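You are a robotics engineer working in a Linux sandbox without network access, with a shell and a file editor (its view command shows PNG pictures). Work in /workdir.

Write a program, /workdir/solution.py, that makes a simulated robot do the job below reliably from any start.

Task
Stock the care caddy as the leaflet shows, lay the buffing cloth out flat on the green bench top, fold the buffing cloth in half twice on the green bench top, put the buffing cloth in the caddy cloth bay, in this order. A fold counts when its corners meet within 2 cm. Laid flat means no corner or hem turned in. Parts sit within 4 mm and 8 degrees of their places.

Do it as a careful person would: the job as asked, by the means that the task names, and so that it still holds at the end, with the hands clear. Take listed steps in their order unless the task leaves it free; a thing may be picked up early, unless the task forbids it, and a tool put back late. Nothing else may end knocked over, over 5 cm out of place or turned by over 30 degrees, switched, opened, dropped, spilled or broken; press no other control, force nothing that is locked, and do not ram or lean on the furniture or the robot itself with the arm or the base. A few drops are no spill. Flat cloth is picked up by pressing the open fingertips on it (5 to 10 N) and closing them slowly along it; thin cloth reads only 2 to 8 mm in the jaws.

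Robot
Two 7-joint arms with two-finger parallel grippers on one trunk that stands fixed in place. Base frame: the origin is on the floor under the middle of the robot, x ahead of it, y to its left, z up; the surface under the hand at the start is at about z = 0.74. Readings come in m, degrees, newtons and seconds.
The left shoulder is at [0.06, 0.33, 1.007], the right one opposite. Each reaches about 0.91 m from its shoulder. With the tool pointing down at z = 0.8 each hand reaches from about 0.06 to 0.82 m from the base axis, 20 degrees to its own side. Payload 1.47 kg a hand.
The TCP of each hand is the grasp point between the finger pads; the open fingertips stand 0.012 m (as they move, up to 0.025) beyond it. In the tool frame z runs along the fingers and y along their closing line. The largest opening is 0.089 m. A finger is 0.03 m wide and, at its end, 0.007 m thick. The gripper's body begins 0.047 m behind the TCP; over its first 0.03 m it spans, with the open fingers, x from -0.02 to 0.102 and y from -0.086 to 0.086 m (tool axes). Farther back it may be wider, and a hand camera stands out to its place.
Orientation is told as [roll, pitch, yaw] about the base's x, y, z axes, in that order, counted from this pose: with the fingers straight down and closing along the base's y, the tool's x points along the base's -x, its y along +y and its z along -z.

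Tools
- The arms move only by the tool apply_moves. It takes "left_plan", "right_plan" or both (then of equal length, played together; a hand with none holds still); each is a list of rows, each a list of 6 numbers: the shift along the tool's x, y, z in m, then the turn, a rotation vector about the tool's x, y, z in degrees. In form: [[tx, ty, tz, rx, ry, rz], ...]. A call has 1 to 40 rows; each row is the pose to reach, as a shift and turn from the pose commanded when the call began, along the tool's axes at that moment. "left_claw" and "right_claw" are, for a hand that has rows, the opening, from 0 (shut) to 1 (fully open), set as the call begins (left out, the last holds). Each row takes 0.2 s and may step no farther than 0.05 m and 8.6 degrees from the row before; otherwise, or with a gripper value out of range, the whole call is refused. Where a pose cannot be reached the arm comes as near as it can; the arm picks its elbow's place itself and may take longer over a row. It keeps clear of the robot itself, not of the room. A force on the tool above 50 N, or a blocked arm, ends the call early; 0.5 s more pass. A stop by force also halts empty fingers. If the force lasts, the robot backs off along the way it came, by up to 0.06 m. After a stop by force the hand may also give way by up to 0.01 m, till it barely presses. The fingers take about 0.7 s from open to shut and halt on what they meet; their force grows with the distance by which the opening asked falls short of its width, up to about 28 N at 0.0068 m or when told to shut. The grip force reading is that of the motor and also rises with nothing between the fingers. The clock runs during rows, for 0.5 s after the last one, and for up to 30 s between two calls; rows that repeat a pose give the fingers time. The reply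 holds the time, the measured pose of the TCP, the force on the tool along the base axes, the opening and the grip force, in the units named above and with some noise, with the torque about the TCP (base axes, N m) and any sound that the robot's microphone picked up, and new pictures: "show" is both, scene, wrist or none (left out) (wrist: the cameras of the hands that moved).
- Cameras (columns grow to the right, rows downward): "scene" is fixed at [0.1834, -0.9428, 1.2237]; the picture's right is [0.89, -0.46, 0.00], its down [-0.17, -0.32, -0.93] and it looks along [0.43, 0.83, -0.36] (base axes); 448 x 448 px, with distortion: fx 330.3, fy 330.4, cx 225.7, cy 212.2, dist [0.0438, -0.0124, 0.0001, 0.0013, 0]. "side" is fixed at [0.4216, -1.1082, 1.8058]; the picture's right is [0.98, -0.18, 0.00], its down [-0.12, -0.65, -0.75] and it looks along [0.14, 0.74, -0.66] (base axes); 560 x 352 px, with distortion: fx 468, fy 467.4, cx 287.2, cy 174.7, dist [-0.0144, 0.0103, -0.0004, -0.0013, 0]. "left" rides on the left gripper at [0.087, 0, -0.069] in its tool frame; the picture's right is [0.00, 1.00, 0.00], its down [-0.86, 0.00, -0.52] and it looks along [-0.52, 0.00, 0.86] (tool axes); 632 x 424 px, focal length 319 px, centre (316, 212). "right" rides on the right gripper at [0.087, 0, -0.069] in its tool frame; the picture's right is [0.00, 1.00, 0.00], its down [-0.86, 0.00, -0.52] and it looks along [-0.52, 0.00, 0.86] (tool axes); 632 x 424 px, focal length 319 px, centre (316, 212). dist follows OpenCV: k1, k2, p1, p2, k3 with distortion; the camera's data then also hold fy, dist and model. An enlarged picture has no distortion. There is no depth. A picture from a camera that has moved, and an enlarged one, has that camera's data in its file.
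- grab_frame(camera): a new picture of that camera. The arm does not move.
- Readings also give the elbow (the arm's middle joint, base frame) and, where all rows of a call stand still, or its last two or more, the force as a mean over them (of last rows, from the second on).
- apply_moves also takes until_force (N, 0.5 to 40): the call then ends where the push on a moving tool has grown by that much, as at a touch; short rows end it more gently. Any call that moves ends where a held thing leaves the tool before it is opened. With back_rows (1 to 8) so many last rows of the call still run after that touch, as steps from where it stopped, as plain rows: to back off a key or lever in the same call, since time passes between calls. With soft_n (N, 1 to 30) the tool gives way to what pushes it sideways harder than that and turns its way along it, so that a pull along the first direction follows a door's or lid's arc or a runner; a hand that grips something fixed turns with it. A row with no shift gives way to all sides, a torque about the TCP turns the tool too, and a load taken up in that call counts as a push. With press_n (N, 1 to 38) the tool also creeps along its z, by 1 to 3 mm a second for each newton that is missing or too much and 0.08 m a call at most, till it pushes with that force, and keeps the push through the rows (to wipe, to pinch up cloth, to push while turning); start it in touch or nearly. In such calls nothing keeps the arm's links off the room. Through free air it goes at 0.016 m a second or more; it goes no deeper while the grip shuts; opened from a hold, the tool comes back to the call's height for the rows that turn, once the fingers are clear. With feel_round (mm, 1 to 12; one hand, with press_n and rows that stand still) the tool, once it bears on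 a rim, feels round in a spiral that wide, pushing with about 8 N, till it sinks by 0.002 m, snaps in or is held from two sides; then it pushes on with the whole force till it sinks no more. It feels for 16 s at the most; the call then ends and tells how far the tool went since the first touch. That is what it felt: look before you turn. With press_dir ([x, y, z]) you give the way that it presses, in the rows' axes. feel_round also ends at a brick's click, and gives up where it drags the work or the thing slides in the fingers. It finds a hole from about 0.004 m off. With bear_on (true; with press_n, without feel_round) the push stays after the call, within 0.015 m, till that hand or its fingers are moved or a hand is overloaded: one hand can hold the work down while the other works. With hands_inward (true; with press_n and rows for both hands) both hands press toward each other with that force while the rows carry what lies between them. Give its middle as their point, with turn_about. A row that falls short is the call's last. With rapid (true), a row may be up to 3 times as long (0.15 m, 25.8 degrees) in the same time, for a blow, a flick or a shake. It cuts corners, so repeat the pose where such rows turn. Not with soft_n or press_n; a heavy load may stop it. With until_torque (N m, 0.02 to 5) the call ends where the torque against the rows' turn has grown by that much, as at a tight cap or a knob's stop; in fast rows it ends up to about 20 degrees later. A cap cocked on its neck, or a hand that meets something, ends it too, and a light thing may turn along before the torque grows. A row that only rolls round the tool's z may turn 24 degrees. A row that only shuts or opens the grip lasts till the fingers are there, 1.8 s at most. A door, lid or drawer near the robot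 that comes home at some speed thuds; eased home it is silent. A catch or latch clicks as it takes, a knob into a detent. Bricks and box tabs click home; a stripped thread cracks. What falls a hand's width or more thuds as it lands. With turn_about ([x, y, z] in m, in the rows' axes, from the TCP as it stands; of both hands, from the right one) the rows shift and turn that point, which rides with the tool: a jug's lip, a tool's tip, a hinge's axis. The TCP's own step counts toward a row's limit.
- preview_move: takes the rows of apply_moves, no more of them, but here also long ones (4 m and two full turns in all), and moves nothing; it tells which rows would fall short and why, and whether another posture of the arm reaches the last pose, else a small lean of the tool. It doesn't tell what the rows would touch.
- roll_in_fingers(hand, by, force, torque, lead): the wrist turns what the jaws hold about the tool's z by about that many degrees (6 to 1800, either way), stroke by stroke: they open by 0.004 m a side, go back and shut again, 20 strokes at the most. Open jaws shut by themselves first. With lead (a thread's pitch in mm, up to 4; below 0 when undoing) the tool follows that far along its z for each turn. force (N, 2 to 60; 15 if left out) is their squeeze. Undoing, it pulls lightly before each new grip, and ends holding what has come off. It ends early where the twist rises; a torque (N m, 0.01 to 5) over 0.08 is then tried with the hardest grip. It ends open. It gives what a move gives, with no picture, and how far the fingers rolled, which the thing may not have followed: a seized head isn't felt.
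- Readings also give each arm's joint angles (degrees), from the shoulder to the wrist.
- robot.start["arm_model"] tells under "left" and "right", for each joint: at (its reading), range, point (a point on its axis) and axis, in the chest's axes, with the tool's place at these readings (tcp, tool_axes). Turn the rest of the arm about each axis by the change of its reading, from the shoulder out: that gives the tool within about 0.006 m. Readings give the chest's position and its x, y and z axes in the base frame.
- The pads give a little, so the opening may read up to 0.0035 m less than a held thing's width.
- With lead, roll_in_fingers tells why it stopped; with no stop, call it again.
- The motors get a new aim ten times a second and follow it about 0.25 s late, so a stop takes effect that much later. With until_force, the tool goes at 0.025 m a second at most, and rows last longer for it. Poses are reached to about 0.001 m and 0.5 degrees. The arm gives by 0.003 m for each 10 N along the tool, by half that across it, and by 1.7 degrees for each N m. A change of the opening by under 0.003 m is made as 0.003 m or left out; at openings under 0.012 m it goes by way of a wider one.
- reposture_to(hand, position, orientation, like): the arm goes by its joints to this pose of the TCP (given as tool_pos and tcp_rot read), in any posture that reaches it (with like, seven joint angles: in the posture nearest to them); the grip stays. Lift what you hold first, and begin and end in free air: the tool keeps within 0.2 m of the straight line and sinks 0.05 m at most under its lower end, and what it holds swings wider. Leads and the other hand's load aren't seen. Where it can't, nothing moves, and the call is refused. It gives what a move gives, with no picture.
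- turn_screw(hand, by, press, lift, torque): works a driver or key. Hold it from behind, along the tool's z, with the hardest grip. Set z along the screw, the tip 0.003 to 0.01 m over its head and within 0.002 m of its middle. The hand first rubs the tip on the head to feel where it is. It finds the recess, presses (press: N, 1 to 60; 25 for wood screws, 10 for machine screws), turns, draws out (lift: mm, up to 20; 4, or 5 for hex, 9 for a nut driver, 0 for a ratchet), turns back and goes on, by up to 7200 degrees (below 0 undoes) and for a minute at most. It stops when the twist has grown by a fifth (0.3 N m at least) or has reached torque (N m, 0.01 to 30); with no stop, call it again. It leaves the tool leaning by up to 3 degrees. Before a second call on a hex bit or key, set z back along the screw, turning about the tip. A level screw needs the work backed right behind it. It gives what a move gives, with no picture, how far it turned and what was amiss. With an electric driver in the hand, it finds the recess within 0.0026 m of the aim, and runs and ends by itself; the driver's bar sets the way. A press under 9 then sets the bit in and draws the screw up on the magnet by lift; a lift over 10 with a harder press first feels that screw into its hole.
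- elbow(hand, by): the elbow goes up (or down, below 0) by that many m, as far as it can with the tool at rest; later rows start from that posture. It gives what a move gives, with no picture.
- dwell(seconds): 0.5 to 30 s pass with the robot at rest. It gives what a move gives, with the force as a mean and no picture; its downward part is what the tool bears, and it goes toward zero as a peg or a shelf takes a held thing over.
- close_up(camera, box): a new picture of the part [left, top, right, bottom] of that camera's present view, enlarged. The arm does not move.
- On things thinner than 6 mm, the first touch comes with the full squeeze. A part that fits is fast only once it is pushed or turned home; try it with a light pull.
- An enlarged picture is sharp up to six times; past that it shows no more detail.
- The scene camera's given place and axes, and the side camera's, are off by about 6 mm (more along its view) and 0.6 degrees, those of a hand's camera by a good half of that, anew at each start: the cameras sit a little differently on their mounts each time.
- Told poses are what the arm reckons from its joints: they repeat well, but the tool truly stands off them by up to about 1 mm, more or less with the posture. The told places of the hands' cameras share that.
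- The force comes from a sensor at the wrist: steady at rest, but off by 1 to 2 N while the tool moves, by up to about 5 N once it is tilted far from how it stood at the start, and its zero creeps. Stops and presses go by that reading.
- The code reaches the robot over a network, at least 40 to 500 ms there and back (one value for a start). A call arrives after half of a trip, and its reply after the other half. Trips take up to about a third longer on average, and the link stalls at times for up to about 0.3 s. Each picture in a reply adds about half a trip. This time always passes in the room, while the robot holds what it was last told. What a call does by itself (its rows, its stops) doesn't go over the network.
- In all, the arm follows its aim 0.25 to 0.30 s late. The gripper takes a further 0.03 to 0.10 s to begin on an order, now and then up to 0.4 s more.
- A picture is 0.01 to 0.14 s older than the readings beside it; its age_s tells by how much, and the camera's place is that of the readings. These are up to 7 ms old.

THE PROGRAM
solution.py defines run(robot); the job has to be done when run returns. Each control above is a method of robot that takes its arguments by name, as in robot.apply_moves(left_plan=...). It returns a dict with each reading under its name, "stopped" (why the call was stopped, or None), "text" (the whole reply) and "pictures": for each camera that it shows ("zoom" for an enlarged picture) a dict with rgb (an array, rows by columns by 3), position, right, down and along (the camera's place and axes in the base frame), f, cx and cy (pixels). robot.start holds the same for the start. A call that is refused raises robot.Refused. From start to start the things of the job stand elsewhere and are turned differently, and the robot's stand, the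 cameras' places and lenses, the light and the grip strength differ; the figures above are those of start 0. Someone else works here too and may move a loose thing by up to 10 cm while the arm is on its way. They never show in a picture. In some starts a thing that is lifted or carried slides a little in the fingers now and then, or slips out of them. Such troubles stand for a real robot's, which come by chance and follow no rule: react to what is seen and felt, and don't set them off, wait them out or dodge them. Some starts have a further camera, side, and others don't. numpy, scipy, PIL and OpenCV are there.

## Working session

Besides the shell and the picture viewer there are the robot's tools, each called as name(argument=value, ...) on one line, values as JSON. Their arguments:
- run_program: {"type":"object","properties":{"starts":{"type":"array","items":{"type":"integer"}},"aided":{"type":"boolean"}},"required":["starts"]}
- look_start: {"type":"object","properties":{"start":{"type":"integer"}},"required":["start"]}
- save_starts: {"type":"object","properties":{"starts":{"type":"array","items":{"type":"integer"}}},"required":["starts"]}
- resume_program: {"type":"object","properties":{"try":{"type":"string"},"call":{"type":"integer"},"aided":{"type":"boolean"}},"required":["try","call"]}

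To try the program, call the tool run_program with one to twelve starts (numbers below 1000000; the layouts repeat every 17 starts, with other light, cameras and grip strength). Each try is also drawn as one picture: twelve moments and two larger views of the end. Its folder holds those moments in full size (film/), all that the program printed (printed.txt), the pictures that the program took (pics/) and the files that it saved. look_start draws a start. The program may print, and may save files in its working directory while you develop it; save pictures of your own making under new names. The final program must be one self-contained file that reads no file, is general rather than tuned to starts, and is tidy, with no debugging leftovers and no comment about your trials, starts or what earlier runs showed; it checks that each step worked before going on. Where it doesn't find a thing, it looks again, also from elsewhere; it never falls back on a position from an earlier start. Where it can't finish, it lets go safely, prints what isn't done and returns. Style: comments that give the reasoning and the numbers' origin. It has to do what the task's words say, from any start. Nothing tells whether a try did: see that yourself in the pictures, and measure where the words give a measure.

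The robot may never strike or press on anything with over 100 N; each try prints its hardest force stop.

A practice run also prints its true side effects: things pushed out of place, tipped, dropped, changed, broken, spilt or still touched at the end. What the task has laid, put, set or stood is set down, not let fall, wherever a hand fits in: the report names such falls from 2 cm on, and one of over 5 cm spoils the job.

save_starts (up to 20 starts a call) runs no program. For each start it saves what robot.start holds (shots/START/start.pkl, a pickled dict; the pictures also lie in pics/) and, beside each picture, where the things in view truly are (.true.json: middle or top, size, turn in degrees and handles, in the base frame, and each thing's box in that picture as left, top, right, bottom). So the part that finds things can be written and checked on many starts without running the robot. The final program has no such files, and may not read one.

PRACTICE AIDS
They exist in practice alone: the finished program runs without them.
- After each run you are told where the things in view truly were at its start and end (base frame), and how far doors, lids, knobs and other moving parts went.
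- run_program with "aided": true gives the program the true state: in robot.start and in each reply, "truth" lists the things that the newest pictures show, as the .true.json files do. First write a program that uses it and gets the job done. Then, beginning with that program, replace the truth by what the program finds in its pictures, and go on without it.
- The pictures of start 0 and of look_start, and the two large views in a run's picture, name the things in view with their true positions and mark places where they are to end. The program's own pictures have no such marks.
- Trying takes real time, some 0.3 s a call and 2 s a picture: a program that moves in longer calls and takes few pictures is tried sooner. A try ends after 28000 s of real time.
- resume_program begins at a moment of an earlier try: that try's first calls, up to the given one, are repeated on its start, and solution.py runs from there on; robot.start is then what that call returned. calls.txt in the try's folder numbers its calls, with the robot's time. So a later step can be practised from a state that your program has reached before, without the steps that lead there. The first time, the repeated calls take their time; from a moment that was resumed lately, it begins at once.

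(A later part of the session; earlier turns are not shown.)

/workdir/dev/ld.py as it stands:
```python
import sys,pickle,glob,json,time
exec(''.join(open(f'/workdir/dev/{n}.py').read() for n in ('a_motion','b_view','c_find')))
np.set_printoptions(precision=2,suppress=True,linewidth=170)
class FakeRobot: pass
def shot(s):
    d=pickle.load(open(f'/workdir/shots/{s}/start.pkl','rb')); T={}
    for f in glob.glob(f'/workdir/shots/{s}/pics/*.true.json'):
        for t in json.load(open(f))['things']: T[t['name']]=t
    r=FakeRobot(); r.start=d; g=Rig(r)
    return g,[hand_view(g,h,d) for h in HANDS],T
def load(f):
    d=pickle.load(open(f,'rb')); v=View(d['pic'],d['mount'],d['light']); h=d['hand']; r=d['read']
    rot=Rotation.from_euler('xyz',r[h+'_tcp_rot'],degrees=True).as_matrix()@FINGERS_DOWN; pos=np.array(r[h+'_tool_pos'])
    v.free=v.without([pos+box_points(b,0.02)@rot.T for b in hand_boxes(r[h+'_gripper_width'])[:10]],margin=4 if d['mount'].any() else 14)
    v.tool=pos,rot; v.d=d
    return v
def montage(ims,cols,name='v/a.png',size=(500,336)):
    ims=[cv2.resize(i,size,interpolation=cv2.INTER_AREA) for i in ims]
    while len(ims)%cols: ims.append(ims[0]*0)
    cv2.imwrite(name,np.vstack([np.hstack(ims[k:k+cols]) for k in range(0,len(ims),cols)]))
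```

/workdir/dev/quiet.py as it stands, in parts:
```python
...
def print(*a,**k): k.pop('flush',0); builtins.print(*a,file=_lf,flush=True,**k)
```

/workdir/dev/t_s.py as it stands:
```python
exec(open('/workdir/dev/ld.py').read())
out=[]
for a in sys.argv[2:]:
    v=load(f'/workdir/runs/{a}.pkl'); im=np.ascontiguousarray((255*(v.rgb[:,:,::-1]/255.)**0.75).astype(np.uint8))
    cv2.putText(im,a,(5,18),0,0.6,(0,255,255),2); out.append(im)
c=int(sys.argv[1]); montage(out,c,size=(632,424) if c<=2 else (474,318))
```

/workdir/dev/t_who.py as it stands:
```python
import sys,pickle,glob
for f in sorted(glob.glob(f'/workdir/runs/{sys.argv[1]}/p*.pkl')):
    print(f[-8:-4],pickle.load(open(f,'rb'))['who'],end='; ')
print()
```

run_program(starts=[0,1,3,5,9,10,11,13], aided=true)

```text
start 0: the program ran to its end; ended at 212 s after 115 calls; force stops 0; side effects: none; picture: runs/016_start0/film.png
truly, at the start (base frame, m): guitar polish bottle middle [0.393, -0.368, 0.796], turned -91.0 degrees; lemon oil bottle middle [0.301, -0.284, 0.789], turned 161.0 degrees; fret paste tin middle [0.343, -0.108, 0.753], turned 46.0 degrees; string cleaner stick middle [0.376, -0.269, 0.78], turned 45.0 degrees; fret eraser middle [0.445, 0.059, 0.754], turned -123.0 degrees; dusting brush middle [0.466, -0.008, 0.79], turned -83.0 degrees; buffing cloth middle [0.529, 0.203, 0.759], its own corners [[0.486, 0.209, 0.741], [0.553, 0.142, 0.741], [0.571, 0.149, 0.801], [0.549, 0.329, 0.742]], 25% lying open; green bench top top [0.678, 0.035, 0.74], turned 90.0 degrees; caddy cloth bay top [0.532, -0.136, 0.746], turned 90.0 degrees; care caddy middle [0.532, -0.202, 0.757], turned -90.0 degrees
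truly, at the end (base frame, m): guitar polish bottle middle [0.599, -0.329, 0.804], turned -91.0 degrees; lemon oil bottle middle [0.597, -0.262, 0.797], turned -161.0 degrees; fret paste tin middle [0.533, -0.33, 0.775], turned 36.0 degrees; string cleaner stick middle [0.537, -0.261, 0.788], turned 44.0 degrees; fret eraser middle [0.466, -0.328, 0.774], turned -90.0 degrees; dusting brush middle [0.472, -0.26, 0.798], turned -83.0 degrees; buffing cloth middle [0.529, 0.203, 0.759], its own corners [[0.486, 0.209, 0.741], [0.553, 0.142, 0.741], [0.571, 0.149, 0.801], [0.549, 0.329, 0.742]], 25% lying open; green bench top top [0.678, 0.035, 0.74], turned 90.0 degrees; caddy cloth bay top [0.532, -0.136, 0.746], turned 90.0 degrees; care caddy middle [0.532, -0.202, 0.757], turned -90.0 degrees; care kit leaflet middle [0.859, -0.095, 0.873], turned -76.0 degrees; preamp valve middle [0.631, -0.66, 0.786], turned -90.0 degrees

start 1: the program ran to its end; ended at 253 s after 138 calls; force stops 0; side effects: none; picture: runs/016_start1/film.png
truly, at the start (base frame, m): guitar polish bottle middle [0.472, -0.277, 0.796], turned -102.0 degrees; lemon oil bottle middle [0.44, -0.167, 0.789], turned 165.0 degrees; fret paste tin middle [0.452, 0.079, 0.753], turned -10.0 degrees; string cleaner stick middle [0.455, -0.377, 0.78], turned -75.0 degrees; fret eraser middle [0.649, 0.032, 0.754], turned 3.0 degrees; dusting brush middle [0.504, -0.018, 0.79], turned -80.0 degrees; buffing cloth middle [0.573, 0.195, 0.76], its own corners [[0.522, 0.193, 0.741], [0.558, 0.101, 0.741], [0.502, 0.182, 0.759], [0.661, 0.281, 0.741]], 21% lying open; green bench top top [0.777, 0.035, 0.74], turned 90.0 degrees; caddy cloth bay top [0.632, -0.136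, 0.746], turned 90.0 degrees; care caddy middle [0.632, -0.202, 0.757], turned -90.0 degrees
truly, at the end (base frame, m): guitar polish bottle middle [0.698, -0.33, 0.804], turned -103.0 degrees; lemon oil bottle middle [0.697, -0.262, 0.797], turned -136.0 degrees; fret paste tin middle [0.632, -0.329, 0.775], turned 69.0 degrees; string cleaner stick middle [0.636, -0.262, 0.788], turned -66.0 degrees; fret eraser middle [0.566, -0.328, 0.774], turned 90.0 degrees; dusting brush middle [0.572, -0.259, 0.798], turned -41.0 degrees; buffing cloth middle [0.573, 0.195, 0.76], its own corners [[0.522, 0.193, 0.741], [0.558, 0.101, 0.741], [0.502, 0.182, 0.759], [0.661, 0.281, 0.741]], 21% lying open; green bench top top [0.777, 0.035, 0.74], turned 90.0 degrees; caddy cloth bay top [0.632, -0.136, 0.746], turned 90.0 degrees; care caddy middle [0.632, -0.202, 0.757], turned -90.0 degrees; preamp valve middle [0.731, -0.66, 0.786], turned -90.0 degrees

start 3: the program ran to its end; ended at 200 s after 111 calls; force stops 0; side effects: none; picture: runs/016_start3/film.png
truly, at the start (base frame, m): guitar polish bottle middle [0.301, -0.248, 0.796], turned -48.0 degrees; lemon oil bottle middle [0.368, -0.177, 0.789], turned 104.0 degrees; fret paste tin middle [0.392, 0.165, 0.753], turned 108.0 degrees; string cleaner stick middle [0.344, -0.328, 0.78], turned 72.0 degrees; fret eraser middle [0.383, -0.397, 0.754], turned -46.0 degrees; dusting brush middle [0.424, 0.021, 0.79], turned -87.0 degrees; buffing cloth middle [0.555, 0.188, 0.762], its own corners [[0.511, 0.191, 0.741], [0.57, 0.113, 0.741], [0.512, 0.174, 0.767], [0.63, 0.291, 0.741]], 23% lying open; green bench top top [0.677, 0.035, 0.74], turned 90.0 degrees; caddy cloth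 bay top [0.532, -0.136, 0.746], turned 90.0 degrees; care caddy middle [0.532, -0.202, 0.757], turned -90.0 degrees
truly, at the end (base frame, m): guitar polish bottle middle [0.599, -0.329, 0.804], turned -48.0 degrees; lemon oil bottle middle [0.598, -0.262, 0.797], turned 164.0 degrees; fret paste tin middle [0.533, -0.33, 0.775], turned 78.0 degrees; string cleaner stick middle [0.537, -0.263, 0.788], turned 71.0 degrees; fret eraser middle [0.467, -0.328, 0.774], turned -90.0 degrees; dusting brush middle [0.472, -0.26, 0.798], turned -127.0 degrees; buffing cloth middle [0.555, 0.188, 0.762], its own corners [[0.511, 0.191, 0.741], [0.57, 0.113, 0.741], [0.512, 0.174, 0.767], [0.63, 0.291, 0.741]], 23% lying open; green bench top top [0.677, 0.035, 0.74], turned 90.0 degrees; caddy cloth bay top [0.532, -0.136, 0.746], turned 90.0 degrees; care caddy middle [0.532, -0.202, 0.757], turned -90.0 degrees; care kit leaflet middle [0.845, -0.097, 0.873], turned -107.0 degrees; preamp valve middle [0.631, -0.66, 0.786], turned -90.0 degrees

start 5: the program ran to its end; ended at 146 s after 104 calls; force stops 0; side effects: none; picture: runs/016_start5/film.png
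truly, at the start (base frame, m): guitar polish bottle middle [0.313, -0.271, 0.796], turned -43.0 degrees; lemon oil bottle middle [0.381, -0.307, 0.789], turned 110.0 degrees; fret paste tin middle [0.362, -0.105, 0.753], turned -145.0 degrees; string cleaner stick middle [0.324, -0.195, 0.78], turned -144.0 degrees; fret eraser middle [0.461, 0.058, 0.754], turned -138.0 degrees; dusting brush middle [0.373, -0.033, 0.79], turned -64.0 degrees; buffing cloth middle [0.484, 0.199, 0.76], its own corners [[0.437, 0.175, 0.741], [0.488, 0.11, 0.741], [0.421, 0.15, 0.763], [0.538, 0.288, 0.744]], 21% lying open; green bench top top [0.677, 0.085, 0.74], turned 90.0 degrees; caddy cloth bay top [0.532, -0.086, 0.746], turned 90.0 degrees; care caddy middle [0.532, -0.152, 0.757], turned -90.0 degrees; care kit leaflet middle [0.835, -0.106, 0.873], turned -90.0 degrees
truly, at the end (base frame, m): guitar polish bottle middle [0.598, -0.281, 0.804], turned -43.0 degrees; lemon oil bottle middle [0.599, -0.211, 0.797], turned 170.0 degrees; fret paste tin middle [0.531, -0.28, 0.775], turned -55.0 degrees; string cleaner stick middle [0.537, -0.212, 0.788], turned -143.0 degrees; fret eraser middle [0.467, -0.278, 0.774], turned -91.0 degrees; dusting brush middle [0.472, -0.21, 0.798], turned -24.0 degrees; buffing cloth middle [0.484, 0.199, 0.76], its own corners [[0.437, 0.175, 0.741], [0.488, 0.11, 0.741], [0.421, 0.15, 0.763], [0.538, 0.288, 0.744]], 21% lying open; green bench top top [0.677, 0.085, 0.74], turned 90.0 degrees; caddy cloth bay top [0.532, -0.086, 0.746], turned 90.0 degrees; care caddy middle [0.532, -0.152, 0.757], turned -90.0 degrees; care kit leaflet middle [0.835, -0.106, 0.873], turned -90.0 degrees; preamp valve middle [0.631, -0.61, 0.786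], turned -90.0 degrees

start 9: the program ran to its end; ended at 174 s after 113 calls; force stops 0; side effects: none; picture: runs/016_start9/film.png
truly, at the start (base frame, m): guitar polish bottle middle [0.325, -0.235, 0.796], turned -103.0 degrees; lemon oil bottle middle [0.396, -0.085, 0.789], turned 178.0 degrees; fret paste tin middle [0.41, 0.039, 0.753], turned -81.0 degrees; string cleaner stick middle [0.389, -0.379, 0.78], turned -171.0 degrees; fret eraser middle [0.394, -0.261, 0.754], turned 81.0 degrees; dusting brush middle [0.327, -0.048, 0.79], turned -78.0 degrees; buffing cloth middle [0.554, 0.154, 0.763], its own corners [[0.513, 0.161, 0.741], [0.555, 0.057, 0.741], [0.507, 0.154, 0.775], [0.632, 0.267, 0.742]], 22% lying open; green bench top top [0.677, 0.035, 0.74], turned 90.0 degrees; caddy cloth bay top [0.532, -0.136, 0.746], turned 90.0 degrees; care caddy middle [0.532, -0.202, 0.757], turned -90.0 degrees; care kit leaflet middle [0.805, -0.159, 0.873], turned -84.0 degrees
truly, at the end (base frame, m): guitar polish bottle middle [0.624, -0.331, 0.792], turned -94.0 degrees; lemon oil bottle middle [0.396, -0.085, 0.789], turned 178.0 degrees; fret paste tin middle [0.41, 0.039, 0.753], turned -81.0 degrees; string cleaner stick middle [0.389, -0.379, 0.78], turned -171.0 degrees; fret eraser middle [0.394, -0.261, 0.754], turned 81.0 degrees; dusting brush middle [0.327, -0.048, 0.79], turned -78.0 degrees; buffing cloth middle [0.554, 0.154, 0.763], its own corners [[0.513, 0.161, 0.741], [0.555, 0.057, 0.741], [0.507, 0.154, 0.775], [0.632, 0.267, 0.742]], 22% lying open; green bench top top [0.677, 0.035, 0.74], turned 90.0 degrees; caddy cloth bay top [0.532, -0.136, 0.746], turned 90.0 degrees; care caddy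 middle [0.532, -0.202, 0.757], turned -90.0 degrees; care kit leaflet middle [0.805, -0.159, 0.873], turned -84.0 degrees; preamp valve middle [0.631, -0.66, 0.786], turned -90.0 degrees; power valve middle [0.695, -0.66, 0.801], turned -90.0 degrees

start 10: the program ran to its end; ended at 157 s after 103 calls; force stops 0; side effects: none; picture: runs/016_start10/film.png
truly, at the start (base frame, m): guitar polish bottle middle [0.478, -0.105, 0.796], turned 101.0 degrees; lemon oil bottle middle [0.519, -0.294, 0.789], turned -167.0 degrees; fret paste tin middle [0.491, 0.04, 0.753], turned 52.0 degrees; string cleaner stick middle [0.526, -0.358, 0.78], turned -166.0 degrees; fret eraser middle [0.538, -0.179, 0.754], turned 72.0 degrees; dusting brush middle [0.545, -0.052, 0.79], turned -72.0 degrees; buffing cloth middle [0.668, 0.249, 0.762], its own corners [[0.618, 0.238, 0.741], [0.677, 0.16, 0.741], [0.611, 0.212, 0.769], [0.735, 0.334, 0.743]], 19% lying open; green bench top top [0.827, 0.035, 0.74], turned 90.0 degrees; caddy cloth bay top [0.682, -0.136, 0.746], turned 90.0 degrees; care caddy middle [0.682, -0.202, 0.757], turned -90.0 degrees
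truly, at the end (base frame, m): guitar polish bottle middle [0.749, -0.33, 0.804], turned 102.0 degrees; lemon oil bottle middle [0.748, -0.262, 0.797], turned 153.0 degrees; fret paste tin middle [0.683, -0.328, 0.775], turned -77.0 degrees; string cleaner stick middle [0.686, -0.262, 0.788], turned -156.0 degrees; fret eraser middle [0.617, -0.329, 0.774], turned 90.0 degrees; dusting brush middle [0.621, -0.259, 0.798], turned -111.0 degrees; buffing cloth middle [0.668, 0.249, 0.762], its own corners [[0.618, 0.238, 0.741], [0.677, 0.16, 0.741], [0.611, 0.212, 0.769], [0.735, 0.334, 0.743]], 19% lying open; green bench top top [0.827, 0.035, 0.74], turned 90.0 degrees; caddy cloth bay top [0.682, -0.136, 0.746], turned 90.0 degrees; care caddy middle [0.682, -0.202, 0.757], turned -90.0 degrees; care kit leaflet middle [0.983, -0.125, 0.873], turned -76.0 degrees; preamp valve middle [0.781, -0.66, 0.786], turned -90.0 degrees

start 11: the program ran to its end; ended at 89 s after 58 calls; force stops 0; side effects: none; picture: runs/016_start11/film.png
truly, at the start (base frame, m): guitar polish bottle middle [0.443, -0.049, 0.796], turned -155.0 degrees; lemon oil bottle middle [0.441, -0.231, 0.789], turned -49.0 degrees; fret paste tin middle [0.618, 0.106, 0.753], turned 8.0 degrees; string cleaner stick middle [0.498, -0.102, 0.78], turned 164.0 degrees; fret eraser middle [0.412, 0.017, 0.754], turned -49.0 degrees; dusting brush middle [0.511, 0.123, 0.79], turned -92.0 degrees; buffing cloth middle [0.629, 0.312, 0.758], its own corners [[0.574, 0.296, 0.741], [0.619, 0.217, 0.741], [0.667, 0.203, 0.744], [0.677, 0.419, 0.742]], 27% lying open; green bench top top [0.777, 0.135, 0.74], turned 90.0 degrees; caddy cloth bay top [0.632, -0.036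, 0.746], turned 90.0 degrees; care caddy middle [0.632, -0.102, 0.757], turned -90.0 degrees
truly, at the end (base frame, m): guitar polish bottle middle [0.699, -0.229, 0.804], turned -156.0 degrees; lemon oil bottle middle [0.697, -0.161, 0.797], turned 11.0 degrees; fret paste tin middle [0.617, 0.107, 0.753], turned 7.0 degrees; string cleaner stick middle [0.498, -0.102, 0.78], turned 164.0 degrees; fret eraser middle [0.412, 0.017, 0.754], turned -49.0 degrees; dusting brush middle [0.511, 0.123, 0.79], turned -92.0 degrees; buffing cloth middle [0.629, 0.312, 0.758], its own corners [[0.574, 0.296, 0.741], [0.619, 0.217, 0.741], [0.667, 0.203, 0.744], [0.677, 0.419, 0.742]], 27% lying open; green bench top top [0.777, 0.135, 0.74], turned 90.0 degrees; caddy cloth bay top [0.632, -0.036, 0.746], turned 90.0 degrees; care caddy middle [0.632, -0.102, 0.757], turned -90.0 degrees; care kit leaflet middle [0.932, 0.103, 0.873], turned -76.0 degrees

start 13: the program ran to its end; ended at 175 s after 113 calls; force stops 0; side effects: none; picture: runs/016_start13/film.png
truly, at the start (base frame, m): guitar polish bottle middle [0.444, -0.11, 0.796], turned -80.0 degrees; lemon oil bottle middle [0.414, -0.052, 0.789], turned 115.0 degrees; fret paste tin middle [0.417, 0.132, 0.753], turned -9.0 degrees; string cleaner stick middle [0.446, -0.185, 0.78], turned 160.0 degrees; fret eraser middle [0.496, -0.249, 0.754], turned 68.0 degrees; dusting brush middle [0.495, 0.033, 0.79], turned -62.0 degrees; buffing cloth middle [0.603, 0.281, 0.761], its own corners [[0.564, 0.252, 0.741], [0.651, 0.207, 0.741], [0.575, 0.227, 0.757], [0.639, 0.386, 0.743]], 18% lying open; green bench top top [0.777, 0.135, 0.74], turned 90.0 degrees; caddy cloth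 bay top [0.632, -0.036, 0.746], turned 90.0 degrees; care caddy middle [0.632, -0.102, 0.757], turned -90.0 degrees
truly, at the end (base frame, m): guitar polish bottle middle [0.699, -0.23, 0.804], turned -81.0 degrees; lemon oil bottle middle [0.698, -0.161, 0.797], turned 64.0 degrees; fret paste tin middle [0.633, -0.229, 0.775], turned -11.0 degrees; string cleaner stick middle [0.637, -0.162, 0.788], turned 159.0 degrees; fret eraser middle [0.566, -0.228, 0.774], turned 90.0 degrees; dusting brush middle [0.573, -0.159, 0.798], turned -22.0 degrees; buffing cloth middle [0.603, 0.281, 0.761], its own corners [[0.564, 0.252, 0.741], [0.651, 0.207, 0.741], [0.575, 0.227, 0.757], [0.639, 0.386, 0.743]], 18% lying open; green bench top top [0.777, 0.135, 0.74], turned 90.0 degrees; caddy cloth bay top [0.632, -0.036, 0.746], turned 90.0 degrees; care caddy middle [0.632, -0.102, 0.757], turned -90.0 degrees; care kit leaflet middle [0.921, -0.006, 0.873], turned -88.0 degrees; preamp valve middle [0.731, -0.56, 0.786], turned -90.0 degrees
```

```bash
cd /workdir; for s in 0 1 3 5 9 10 11 13; do echo == $s; cat runs/016_start$s/log.txt | cut -c1-150 | awk '{printf "%s%s", ($0 ~ /^(#|rt|cad|Trace)/ ? "\n" : " |"), $0}' | sed 's/  */ /g' | head -30; done
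```

```text
== 0

cad [ 532.3 -203.4 -0.2] 0.05 []
#18 polish up=True yaw180 p0 sure=0.76 low [-0. 0.2 0. ] 0.74 | held w=0.0379 dy=1.3 [1.2 2.4] match 0.75 still 0.74 true [ 0.1 -1.2 0.3] 0 | in: [0. 0.] [0.5 0.9 0.3] misfit 0.07 t 54.3 | seat polish [0.3 0.6 0. ] 0.83 0.93
#33 oil up=True yaw180 p-12 sure=0.78 low [-0.3 0. 0.1] 0.72 | held w=0.0288 dy=0.9 [0. 0.1] match 0.85 still 0.85 true [ 0.2 -1.1 -0.4] 1 | in: [0. 0.] [0.3 0.1 0. ] misfit 0.07 t 82.3 | seat oil [-1. -0.4 0. ] 0.68 0.94
#48 paste up=True yaw220 p0 sure=0.59 low [-0.4 0.2 0. ] 0.71 | held w=0.0476 dy=0.7 [0. 0.1] match 0.84 still 0.84 true [ 1. -0.9 -0.4] 0 | in: [0. 0.] [0.6 0.2 0.1] misfit 0.14 t 107.0 | seat paste [0.9 0.1 0. ] 0.66 0.86
#64 strings up=True yaw210 p0 sure=0.65 low [ 0. -0.2 0. ] 0.88 | held w=0.0216 dy=1.0 [ 0. -0.] match 0.85 still 0.85 true [ 0.9 -1.2 -0.1] 0 | in: [0. 0.] [ 0.7 0.5 -0.1] misfit 0.09 t 133.3 | seat strings [0.7 0.6 0. ] 0.77 0.93
#88 eraser up=True yaw90 p0 sure=0.88 low [-0.2 -0.1 0. ] 0.79 | held w=0.0192 dy=0.0 [0. 0.3] match 0.55 still 0.55 true [ 1.7 0.2 -0.4] 1 | in: [0. 0.] [ 0.6 -0.2 -0.1] misfit 0.11 t 177.0 | seat eraser [-0.1 4.6 0. ] 0.69 0.92 | seat eraser [ 0.1 -0.2 0. ] 0.7 0.92
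#105 brush up=True yaw180 p0 sure=0.69 low [-0.1 0.1 0. ] 0.69 | held w=0.0181 dy=1.2 [-0.4 -0.7] match 0.69 still 0.68 true [ 0.7 -1.3 -0.4] 0 | in: [0. 0.] [-0.6 -0. 0.1] misfit 0.08 t 207.2 | seat brush [-1.1 0.1 0. ] 0.75 0.83
rt 228 210.7 []== 1

cad [ 632.5 -202.4 -0.6] 0.07 []
#18 polish up=True yaw180 p0 sure=0.66 low [ 0.1 -0.2 0. ] 0.82 | held w=0.0372 dy=0.6 [0. 0.1] match 0.81 still 0.81 true [ 0.1 -0.9 -0.2] 0 | in: [0. 0.] [-0.1 -0.3 -0.1] misfit 0.1 t 53.7 | seat polish [-0.2 -0.2 0. ] 0.77 0.92
#33 oil up=True yaw180 p0 sure=0.74 low [-0.5 -0.6 0. ] 0.8 | held w=0.0293 dy=0.7 [0. 0.1] match 0.88 still 0.88 true [ 0.5 -0.8 -0.4] 0 | in: [0. 0.] [-0.1 -0.6 0. ] misfit 0.07 t 79.4 | seat oil [-0.7 -0.4 0. ] 0.74 0.93
#48 paste up=True yaw240 p0 sure=0.63 low [ 0.1 -0.1 0. ] 0.6 | held w=0.048 dy=-0.1 [0. 0.6] match 0.74 still 0.74 true [1.1 0. 0.2] 0 | in: [0. 0.] [-0. -0.2 0.1] misfit 0.08 t 106.7 | seat paste [-0.3 0.5 0. ] 0.7 0.96
#63 strings up=True yaw310 p0 sure=0.55 low [0.2 0.4 0. ] 0.81 | held w=0.0221 dy=-0.3 [0. 0.3] match 0.89 still 0.89 true [-0. -0.1 -0.3] 0 | in: [0. 0.] [-0.2 -0.6 -0.1] misfit 0.09 t 130.8 | seat strings [-0.4 -0.3 0. ] 0.67 0.82
#101 eraser up=True yaw90 p0 sure=0.87 low [ 0.4 -0.6 0. ] 0.63 
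#113 eraser up=True yaw90 p0 sure=0.81 low [ 0.1 -0.5 0. ] 0.65 | held w=0.0192 dy=-0.2 [0.1 0.1] match 0.66 still 0.66 true [ 0.6 -0.2 -0.1] 0 | in: [0. 0.] [ 0.3 -0.5 -0. ] misfit 0.07 t 223.5 | seat eraser [-0.4 -0.6 0. ] 0.83 0.93
#128 brush up=True yaw270 p0 sure=0.77 low [-0.1 -0.1 0. ] 0.68 | held w=0.0175 dy=-0.3 [-0.2 -0.3] match 0.71 still 0.70 true [1.3 0. 0.6] 0 | in: [0. 0.] [0.2 0.6 0.3] misfit 0.08 t 249.0 | seat brush [-0.3 0.8 0. ] 0.83 0.65
rt 276 252.6 []== 3

cad [ 532.6 -201.7 0.1] 0.05 ['polish']
#20 polish up=True yaw180 p0 sure=0.75 low [-0.1 0.3 0. ] 0.85 | held w=0.038 dy=0.8 [0.2 0.6] match 0.87 still 0.86 true [-0.5 -0.8 -0.1] 0 | in: [0. 0.] [0.5 0.2 0.1] misfit 0.05 t 58.6 | seat polish [0.4 0.7 0. ] 0.85 0.93
#35 oil up=True yaw180 p0 sure=0.79 low [-0.5 0.2 0. ] 0.9 | held w=0.0291 dy=0.9 [0. 0.1] match 0.85 still 0.85 true [-0.3 -0.4 -0.4] 0 | in: [0. 0.] [ 0.8 -0.1 0.1] misfit 0.08 t 83.8 | seat oil [ 0.4 -0.2 0. ] 0.73 0.91
#50 paste up=True yaw240 p0 sure=0.73 low [-0.3 0. 0. ] 0.69 | held w=0.0476 dy=1.0 [0. 0.1] match 0.76 still 0.76 true [-0. -0.4 -0.3] 0 | in: [0. 0.] [ 0.5 -0.4 -0.3] misfit 0.17 t 111.3 | seat paste [ 0.4 -0.3 0. ] 0.72 0.87
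#65 strings up=True yaw210 p0 sure=0.70 low [-0.4 0.3 0. ] 0.93 | held w=0.0221 dy=0.7 [0. 0.1] match 0.91 still 0.91 true [-0.1 -0.4 -0.6] 0 | in: [0. 0.] [ 0. -0.2 -0.2] misfit 0.08 t 135.2 | seat strings [ 0.5 -0.7 0. ] 0.9 0.7
#82 eraser up=True yaw90 p0 sure=0.80 low [-0.1 0.1 0. ] 0.77 | held w=0.0192 dy=0.6 [0.4 0.3] match 0.82 still 0.82 true [ 0.1 -0.3 -0. ] 0 | in: [0. 0.] [-0. -0.2 0. ] misfit 0.6 t 163.8 | seat eraser [ 0.8 -0.2 0. ] 0.9 0.97
#101 brush up=True yaw90 p0 sure=0.85 low [0. 0.2 0. ] 0.78 | held w=0.0179 dy=-0.4 [-0.5 0.3] match 0.72 still 0.71 true [-0.3 0.2 -0.4] 0 | in: [0. 0.] [-0.2 -0.1 -0.1] misfit 0.13 t 195.5 | seat brush [0.3 0.1 0. ] 0.88 0.61
rt 221 198.9 []== 5

cad [ 532.6 -152.3 359.7] 0.11 ['polish']
#18 polish up=True yaw180 p0 sure=0.57 low [ 0.4 -0. 0. ] 0.64 | held w=0.038 dy=0.4 [0.2 0.1] match 0.82 still 0.82 true [0.2 0.7 0. ] 0 | in: [0. 0.] [ 0. -0.8 0.2] misfit 0.12 t 46.6 | seat polish [-1. -0.7 0. ] 0.72 0.91
#34 oil up=True yaw180 p0 sure=0.49 low [-0.3 -0.4 0. ] 0.62 | held w=0.0288 dy=0.6 [0.1 0.9] match 0.71 still 0.70 true [ 0.4 -0.9 0.1] 0 | in: [0. 0.] [0.7 0.4 0.1] misfit 0.17 t 67.8 | seat oil [0.6 0. 0. ] 0.66 0.7
#49 paste up=True yaw230 p0 sure=0.57 low [-0.1 0.7 0. ] 0.57 | held w=0.0471 dy=0.3 [0. 1.1] match 0.61 still 0.60 true [ 1.4 -1. 0.1] 0 | in: [0. 0.] [0.4 0.2 0.1] misfit 0.15 t 86.1 | seat paste [-0.7 -0.5 0. ] 0.64 0.97
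#64 strings up=True yaw320 p0 sure=0.47 low [-0.1 -0.2 0. ] 0.72 | held w=0.0216 dy=-0.5 [1.5 1.6] match 0.67 still 0.54 true [0.4 0.6 1.3] 0 | in: [0. 0.] [0.4 0.2 0. ] misfit 0.06 t 104.9 | seat strings [ 1. -0.6 0. ] 0.55 0.74
#79 eraser up=True yaw90 p0 sure=0.80 low [ 0.1 -0.3 0. ] 0.82 | held w=0.0191 dy=-0.6 [2.6 0.1] match 0.47 still 0.21 true [0.4 0.7 2.8] 1 | in: [0. 0.] [ 0.2 -0.3 0.4] misfit 0.14 t 124.3 | seat eraser [ 0.4 -0.6 0. ] 0.76 0.9
#94 brush up=True yaw270 p0 sure=0.53 low [-0.3 -0.1 0. ] 0.58 | held w=0.0179 dy=-0.1 [0.2 1.7] match 0.54 still 0.53 true [ 0.6 -0.2 0.4] 0 | in: [0. 0.] [ 0.5 -0.3 0. ] misfit 0.1 t 143.4 | seat brush [-0.3 -0.3 0. ] 0.75 0.73
rt 149 146.1 []== 9

cad [ 543.2 -204.2 -8.4] 0.06 []
#19 polish up=True yaw180 p0 sure=0.67 low [ 0.7 -0.9 0. ] 0.82 | held w=0.0371 dy=1.0 [0. 0.3] match 0.81 still 0.81 true [-0.1 -0.8 0.1] 0 | in: [0. 0.] [ 0.5 -1.1 26. ] misfit 0.93 t 41.9 | in: [0. 0.] [ 0.5 0.4 25.8] misfit 0.93 t 44.1 | in: [1.5 0. ] [ 1.6 0.6 25.8] misfit 0.93 t 46.3 | in: [-1.5 0. ] [-2.1 -0.3 25.8] misfit 0.93 t 48.5 | in: [0.8 1.3] [ 1.7 1.2 25.9] misfit 0.93 t 50.8 | in: [-0.8 -1.3] [-0.7 -1.3 26. ] misfit 0.93 t 53.0 | in: [-0.7 1.3] [-0.9 1.1 25.7] misfit 0.93 t 55.2 | in: [ 0.8 -1.3] [ 0.9 -1.3 25.7] misfit 0.93 t 57.4 | in: [3. 0.] [ 2.8 0.2 25.8] misfit 0.93 t 59.6 | in: [2.1 2.1] [ 2.5 1.2 25.6] misfit 0.93 t 61.8 | in: [0. 3.] [-0. 3.6 25.5] misfit 0.93 t 64.0 | in: [-2.1 2.1] [-2.7 2.1 25.8] misfit 0.93 t 66.2 | in: [-3. 0.] [-3. -0.3 25.7] misfit 0.93 t 68.4 | in: [-2.1 -2.1] [-1.6 -1.7 25.7] misfit 0.93 t 70.7 | in: [-0. -3.] [ 0.5 -2.8 25.8] misfit 0.93 t 72.9 | in: [ 2.1 -2.1] [ 2.7 -2.3 25.8] misfit 0.93 t 75.1
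#68 polish up=True yaw180 p0 sure=0.66 low [1. 0.1 0. ] 0.84 | held w=0.0371 dy=0.7 [0.1 0.3] match 0.79 still 0.78 true [ 0.9 -1. -0.3] 0
#85 polish up=True yaw180 p0 sure=0.64 low [ 0.6 -0.2 0. ] 0.85 | held w=0.0382 dy=0.7 [11.6 -0.6] match 0.10 still -0.10 true [-26.3 -2.8 13.9] 26 | ! 91 stopped in row 4 (right hand): the held thing left the tool; the commanded pose is now the measured one
Traceback (most recent call last): | File "solution.py", line 1622, in run | Stocker(b).stock() | ~~~~~~~~~~~~~~~~^^ | File "solution.py", line 1309, in stock | self.stow(part) | ~~~~~~~~~^^^^^^ | File "solution.py", line 1317, in stow | grasp = self.plan(part) | File "solution.py", line 1369, in plan | raise Failed(f"the hand cannot get at the {part.name}") |<run_path>.Failed: the hand cannot get at the guitar polish bottle |
rt 212 173.6 ['polish', 'oil', 'paste', 'strings', 'eraser', 'brush']== 10

cad [ 681.9 -200.5 0.2] 0.07 []
#18 polish up=True yaw180 p0 sure=0.60 low [0.3 0.4 0. ] 0.79 | held w=0.0373 dy=-0.7 [0.1 0.3] match 0.80 still 0.80 true [ 0.5 0.7 -0.5] 0 | in: [0. 0.] [ 0.1 -0.6 -0.2] misfit 0.07 t 46.4 | seat polish [ 0.2 -0.3 0. ] 0.77 0.93
#33 oil up=True yaw150 p0 sure=0.75 low [-0.3 -0.4 0. ] 0.79 | held w=0.03 dy=-1.0 [0.1 0.1] match 0.77 still 0.77 true [1.1 1.4 0.9] 0 | in: [0. 0.] [ 0.4 -0.2 0.1] misfit 0.03 t 66.3 | seat oil [ 0.5 -0.3 0. ] 0.75 0.97
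#48 paste up=True yaw90 p0 sure=0.86 low [0.1 0.1 0. ] 0.51 | held w=0.0475 dy=-0.1 [0. 0.4] match 0.83 still 0.83 true [ 0.6 -0.4 -0.3] 0 | in: [0. 0.] [ 0.8 0.1 -0.1] misfit 0.12 t 91.2 | seat paste [0.2 1.2 0. ] 0.73 0.96
#63 strings up=True yaw310 p0 sure=0.63 low [ 0.5 -0.1 0. ] 0.85 | held w=0.0219 dy=1.1 [ 0. -0.] match 0.83 still 0.83 true [-0.3 -1.7 -0.4] 0 | in: [0. 0.] [-0.3 -0.4 -0.1] misfit 0.11 t 110.7 | seat strings [-0.4 -0.5 0. ] 0.74 0.76
#78 eraser up=True yaw90 p0 sure=0.92 low [-0.2 0.2 0. ] 0.89 | held w=0.0192 dy=0.4 [0.1 0.4] match 0.91 still 0.91 true [ 1.6 -0.7 0.4] 0 | in: [0. 0.] [ 0.2 -0.5 -0.1] misfit 0.55 t 133.2 | seat eraser [ 0.8 -0.7 0. ] 0.98 0.94
#93 brush up=True yaw90 p0 sure=0.81 low [-0.2 0.2 0. ] 0.73 | held w=0.0181 dy=-0.1 [-0.2 -0.9] match 0.59 still 0.59 true [ 1.1 -0.1 -0.3] 0 | in: [0. 0.] [-0.2 0.8 -0. ] misfit 0.13 t 153.8 | seat brush [-0.5 0.7 0. ] 0.89 0.43
rt 161 156.6 []== 11

cad [ 631.5 -102. 360. ] 0.11 []
#17 polish up=True yaw180 p0 sure=0.59 low [ 0.3 -0.6 0. ] 0.73 | held w=0.0372 dy=-0.2 [0. 0.1] match 0.78 still 0.77 true [ 0.5 -0.4 -0.3] 0 | in: [0. 0.] [0.6 0.2 0.2] misfit 0.2 t 45.0 | seat polish [0.2 0.7 0. ] 0.63 0.92
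#32 oil up=True yaw180 p0 sure=0.54 low [-0.2 -0.3 0. ] 0.65 | held w=0.03 dy=0.6 [-0.1 0.1] match 0.83 still 0.83 true [ 1.5 -1.1 -0. ] 0 | in: [0. 0.] [ 0.4 -0.5 0.3] misfit 0.15 t 65.1 | seat oil [-0.7 0.1 0. ] 0.67 0.98
#47 paste up=True yaw240 p0 sure=0.69 low [0.2 0.4 0. ] 0.72 |n.py", line 1179, in note_parts | found = part.find(view, mask, self.floor(middle, 0.012), not part.upright()) | File "solution.py", line 966, in find | feet = points[view.sample(blot, view.project(points + offset + axes @ middle)) > 0.5] + offset | ~~~~~~~~~~~^^^^^^^^^^^^^^^^^^^^^^^^^^^^^^^^^^^^^^^^^^^^^^^^^^^^^ | File "solution.py", line 462, in sample | values = cv2.remap(image, np.clip(padded, -9, 9000), None, cv2.INTER_LINEAR) |cv2.error: OpenCV(4.12.0) /io/opencv/modules/imgproc/src/imgwarp.cpp:1703: error: (-215:Assertion failed) !_map1.empty() in function 'remap' | |
rt 88 88.3 ['paste', 'strings', 'eraser', 'brush']== 13

cad [ 632.6 -100.8 -0.8] 0.05 []
#18 polish up=True yaw160 p0 sure=0.76 low [ 0.1 -0. 0. ] 0.78 | held w=0.0367 dy=-1.1 [1.2 2.6] match 0.82 still 0.81 true [0.9 0.6 0.2] 0 | in: [0. 0.] [ 0.1 -0.4 0.1] misfit 0.03 t 48.1 | seat polish [ 0.4 -0. 0. ] 0.74 0.97
#33 oil up=True yaw160 p0 sure=0.75 low [ 0. -0.1 0. ] 0.79 | held w=0.03 dy=-1.2 [0.1 0.3] match 0.82 still 0.82 true [1.2 0.6 0.1] 0 | in: [0. 0.] [0.8 0.9 0. ] misfit 0.04 t 70.3 | seat oil [0. 1.2 0. ] 0.72 0.92
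#48 paste up=True yaw110 p0 sure=0.73 low [-3.8 2.1 0. ] 0.05 
#57 paste up=True yaw320 p0 sure=0.85 low [-0.7 0.5 0. ] 0.55 | held w=0.0476 dy=0.6 [0. 0.1] match 0.81 still 0.81 true [-1.2 0.3 0.2] 0 | in: [0. 0.] [ 0.4 0.7 -0.1] misfit 0.07 t 108.1 | seat paste [0.1 0.8 0. ] 0.72 0.95
#73 strings up=True yaw320 p0 sure=0.58 low [-0.1 -0.2 0. ] 0.84 | held w=0.0221 dy=0.9 [0. 0.1] match 0.88 still 0.88 true [-1. -0.6 0.1] 0 | in: [0. 0.] [ 1.6 -0.3 0. ] misfit 0.09 t 130.4 | seat strings [ 1.1 -0.2 0. ] 0.64 0.96
#88 eraser up=True yaw90 p0 sure=0.79 low [0.2 0.3 0. ] 0.76 | held w=0.0193 dy=0.6 [0. 0.6] match 0.62 still 0.62 true [-1.1 0.1 -0.2] 0 | in: [0. 0.] [0.5 0.1 0.1] misfit 0.04 t 149.4 | seat eraser [-0.2 -0.1 0. ] 0.85 0.9
#103 brush up=True yaw270 p0 sure=0.74 low [-0.3 -0.3 0. ] 0.74 | held w=0.0179 dy=0.3 [-0.5 -1. ] match 0.71 still 0.70 true [-0.7 0.6 -0. ] 0 | in: [0. 0.] [ 1. -0.1 -0.1] misfit 0.06 t 171.1 | seat brush [1.3 0.3 0. ] 0.78 0.72
rt 179 174.1 []
```

```bash
cd /workdir; for s in 0 1 9 11 13; do python3 dev/t_who.py 016_start$s; done; cat runs/016_start11/log.txt | tail -12; python3 dev/t_s.py 4 016_start9/p006r 016_start9/p008r 016_start9/p010r 016_start9/p013r 016_start9/p024r 016_start9/p073r 016_start9/p090r 016_start11/p049r
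```

```text
000l __init__; 000r __init__; 006r look_from; 008r look_from; 010r look_from; 013r look_from; 015r pick; 018r pick; 020r note_grasp; 023r insert; 028r check_seat; 030r pick; 033r pick; 035r note_grasp; 038r insert; 043r check_seat; 045r pick; 048r pick; 050r note_grasp; 053r insert; 058r check_seat; 061r pick; 064r pick; 066r note_grasp; 069r insert; 074r check_seat; 076r pick; 078r look_from; 080r look_from; 082r look_from; 085r pick; 088r pick; 090r note_grasp; 093r insert; 098r check_seat; 100r check_seat; 102r pick; 105r pick; 107r note_grasp; 110r insert; 115r check_seat; 
000l __init__; 000r __init__; 006r look_from; 008r look_from; 010r look_from; 013r look_from; 015r pick; 018r pick; 020r note_grasp; 023r insert; 028r check_seat; 030r pick; 033r pick; 035r note_grasp; 038r insert; 043r check_seat; 045r pick; 048r pick; 050r note_grasp; 053r insert; 058r check_seat; 060r pick; 063r pick; 065r note_grasp; 068r insert; 073r check_seat; 075r pick; 078r look_from; 080r look_from; 082r look_from; 084r pick; 086r look_from; 088r look_from; 090r look_from; 092r look_from; 094r look_from; 096r look_from; 098r pick; 101r pick; 103r note_grasp; 108r look_from; 110r pick; 113r pick; 115r note_grasp; 118r insert; 123r check_seat; 125r pick; 128r pick; 130r note_grasp; 133r insert; 138r check_seat; 
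000l __init__; 000r __init__; 006r look_from; 008r look_from; 010r look_from; 012r look_from; 014r pick; 016r pick; 019r pick; 021r note_grasp; 024r insert; 063r look_from; 065r pick; 068r pick; 070r note_grasp; 073r insert; 080r look_from; 082r pick; 085r pick; 087r note_grasp; 090r insert; 097r look_from; 099r look_from; 101r look_from; 103r look_from; 106r look_from; 109r look_from; 111r look_from; 113r look_from; 
000l __init__; 000r __init__; 006r look_from; 008r look_from; 010r look_from; 012r look_from; 014r pick; 017r pick; 019r note_grasp; 022r insert; 027r check_seat; 029r pick; 032r pick; 034r note_grasp; 037r insert; 042r check_seat; 044r pick; 047r pick; 049r note_grasp; 054r look_from; 056r pick; 058r pick; 
000l __init__; 000r __init__; 006r look_from; 008r look_from; 010r look_from; 013r look_from; 015r pick; 018r pick; 020r note_grasp; 023r insert; 028r check_seat; 030r pick; 033r pick; 035r note_grasp; 038r insert; 043r check_seat; 045r pick; 048r pick; 052r pick; 054r pick; 057r pick; 059r note_grasp; 062r insert; 067r check_seat; 070r pick; 073r pick; 075r note_grasp; 078r insert; 083r check_seat; 085r pick; 088r pick; 090r note_grasp; 093r insert; 098r check_seat; 100r pick; 103r pick; 105r note_grasp; 108r insert; 113r check_seat; 
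#47 paste up=True yaw240 p0 sure=0.69 low [0.2 0.4 0. ] 0.72 
n.py", line 1179, in note_parts
    found = part.find(view, mask, self.floor(middle, 0.012), not part.upright())
  File "solution.py", line 966, in find
    feet = points[view.sample(blot, view.project(points + offset + axes @ middle)) > 0.5] + offset
                  ~~~~~~~~~~~^^^^^^^^^^^^^^^^^^^^^^^^^^^^^^^^^^^^^^^^^^^^^^^^^^^^^
  File "solution.py", line 462, in sample
    values = cv2.remap(image, np.clip(padded, -9, 9000), None, cv2.INTER_LINEAR)
cv2.error: OpenCV(4.12.0) /io/opencv/modules/imgproc/src/imgwarp.cpp:1703: error: (-215:Assertion failed) !_map1.empty() in function 'remap'


rt 88 88.3 ['paste', 'strings', 'eraser', 'brush']Traceback (most recent call last):
  File "/workdir/dev/t_s.py", line 4, in <module>
    v=load(f'/workdir/runs/{a}.pkl'); im=np.ascontiguousarray((255*(v.rgb[:,:,::-1]/255.)**0.75).astype(np.uint8))
  File "<string>", line 12, in load
FileNotFoundError: [Errno 2] No such file or directory: '/workdir/runs/016_start9/p013r.pkl'
```

```bash
cd /workdir; python3 dev/t_s.py 4 016_start9/p006r 016_start9/p008r 016_start9/p010r 016_start9/p012r 016_start9/p024r 016_start9/p073r 016_start9/p090r 016_start11/p049r 016_start11/p056r 016_start0/p076r 016_start1/p075r 016_start1/p084r; python3 - <<'E'
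import pickle
for n in ('000','006','008','010','012','014','016','024'):
    d=pickle.load(open(f'/workdir/runs/016_start9/p{n}r.pkl','rb')); print(n,d['truth']['care caddy']['centre'],d['truth']['care caddy']['yaw'],d['truth']['guitar polish bottle']['centre'],d['mount'])
E
```

```text
000 [0.532, -0.202, 0.757] -90.0 [0.325, -0.235, 0.796] [0. 0. 0. 0. 0. 0.]
006 [0.532, -0.202, 0.757] -90.0 [0.325, -0.235, 0.796] [0. 0. 0. 0. 0. 0.]
008 [0.532, -0.202, 0.757] -90.0 [0.325, -0.235, 0.796] [0. 0. 0. 0. 0. 0.]
010 [0.532, -0.202, 0.757] -90.0 [0.325, -0.235, 0.796] [0. 0. 0. 0. 0. 0.]
012 [0.532, -0.202, 0.757] -90.0 [0.325, -0.235, 0.796] [ 0.01454798  0.00456201 -0.00138252  0.00107337 -0.08497997  0.122724  ]
014 [0.532, -0.202, 0.757] -90.0 [0.325, -0.235, 0.796] [ 0.01454798  0.00456201 -0.00138252  0.00107337 -0.08497997  0.122724  ]
016 [0.532, -0.202, 0.757] -90.0 [0.325, -0.235, 0.796] [ 0.01454798  0.00456201 -0.00138252  0.00107337 -0.08497997  0.122724  ]
024 [0.532, -0.202, 0.757] -90.0 [0.59, -0.339, 0.842] [ 0.01454798  0.00456201 -0.00138252  0.00107337 -0.08497997  0.122724  ]
```

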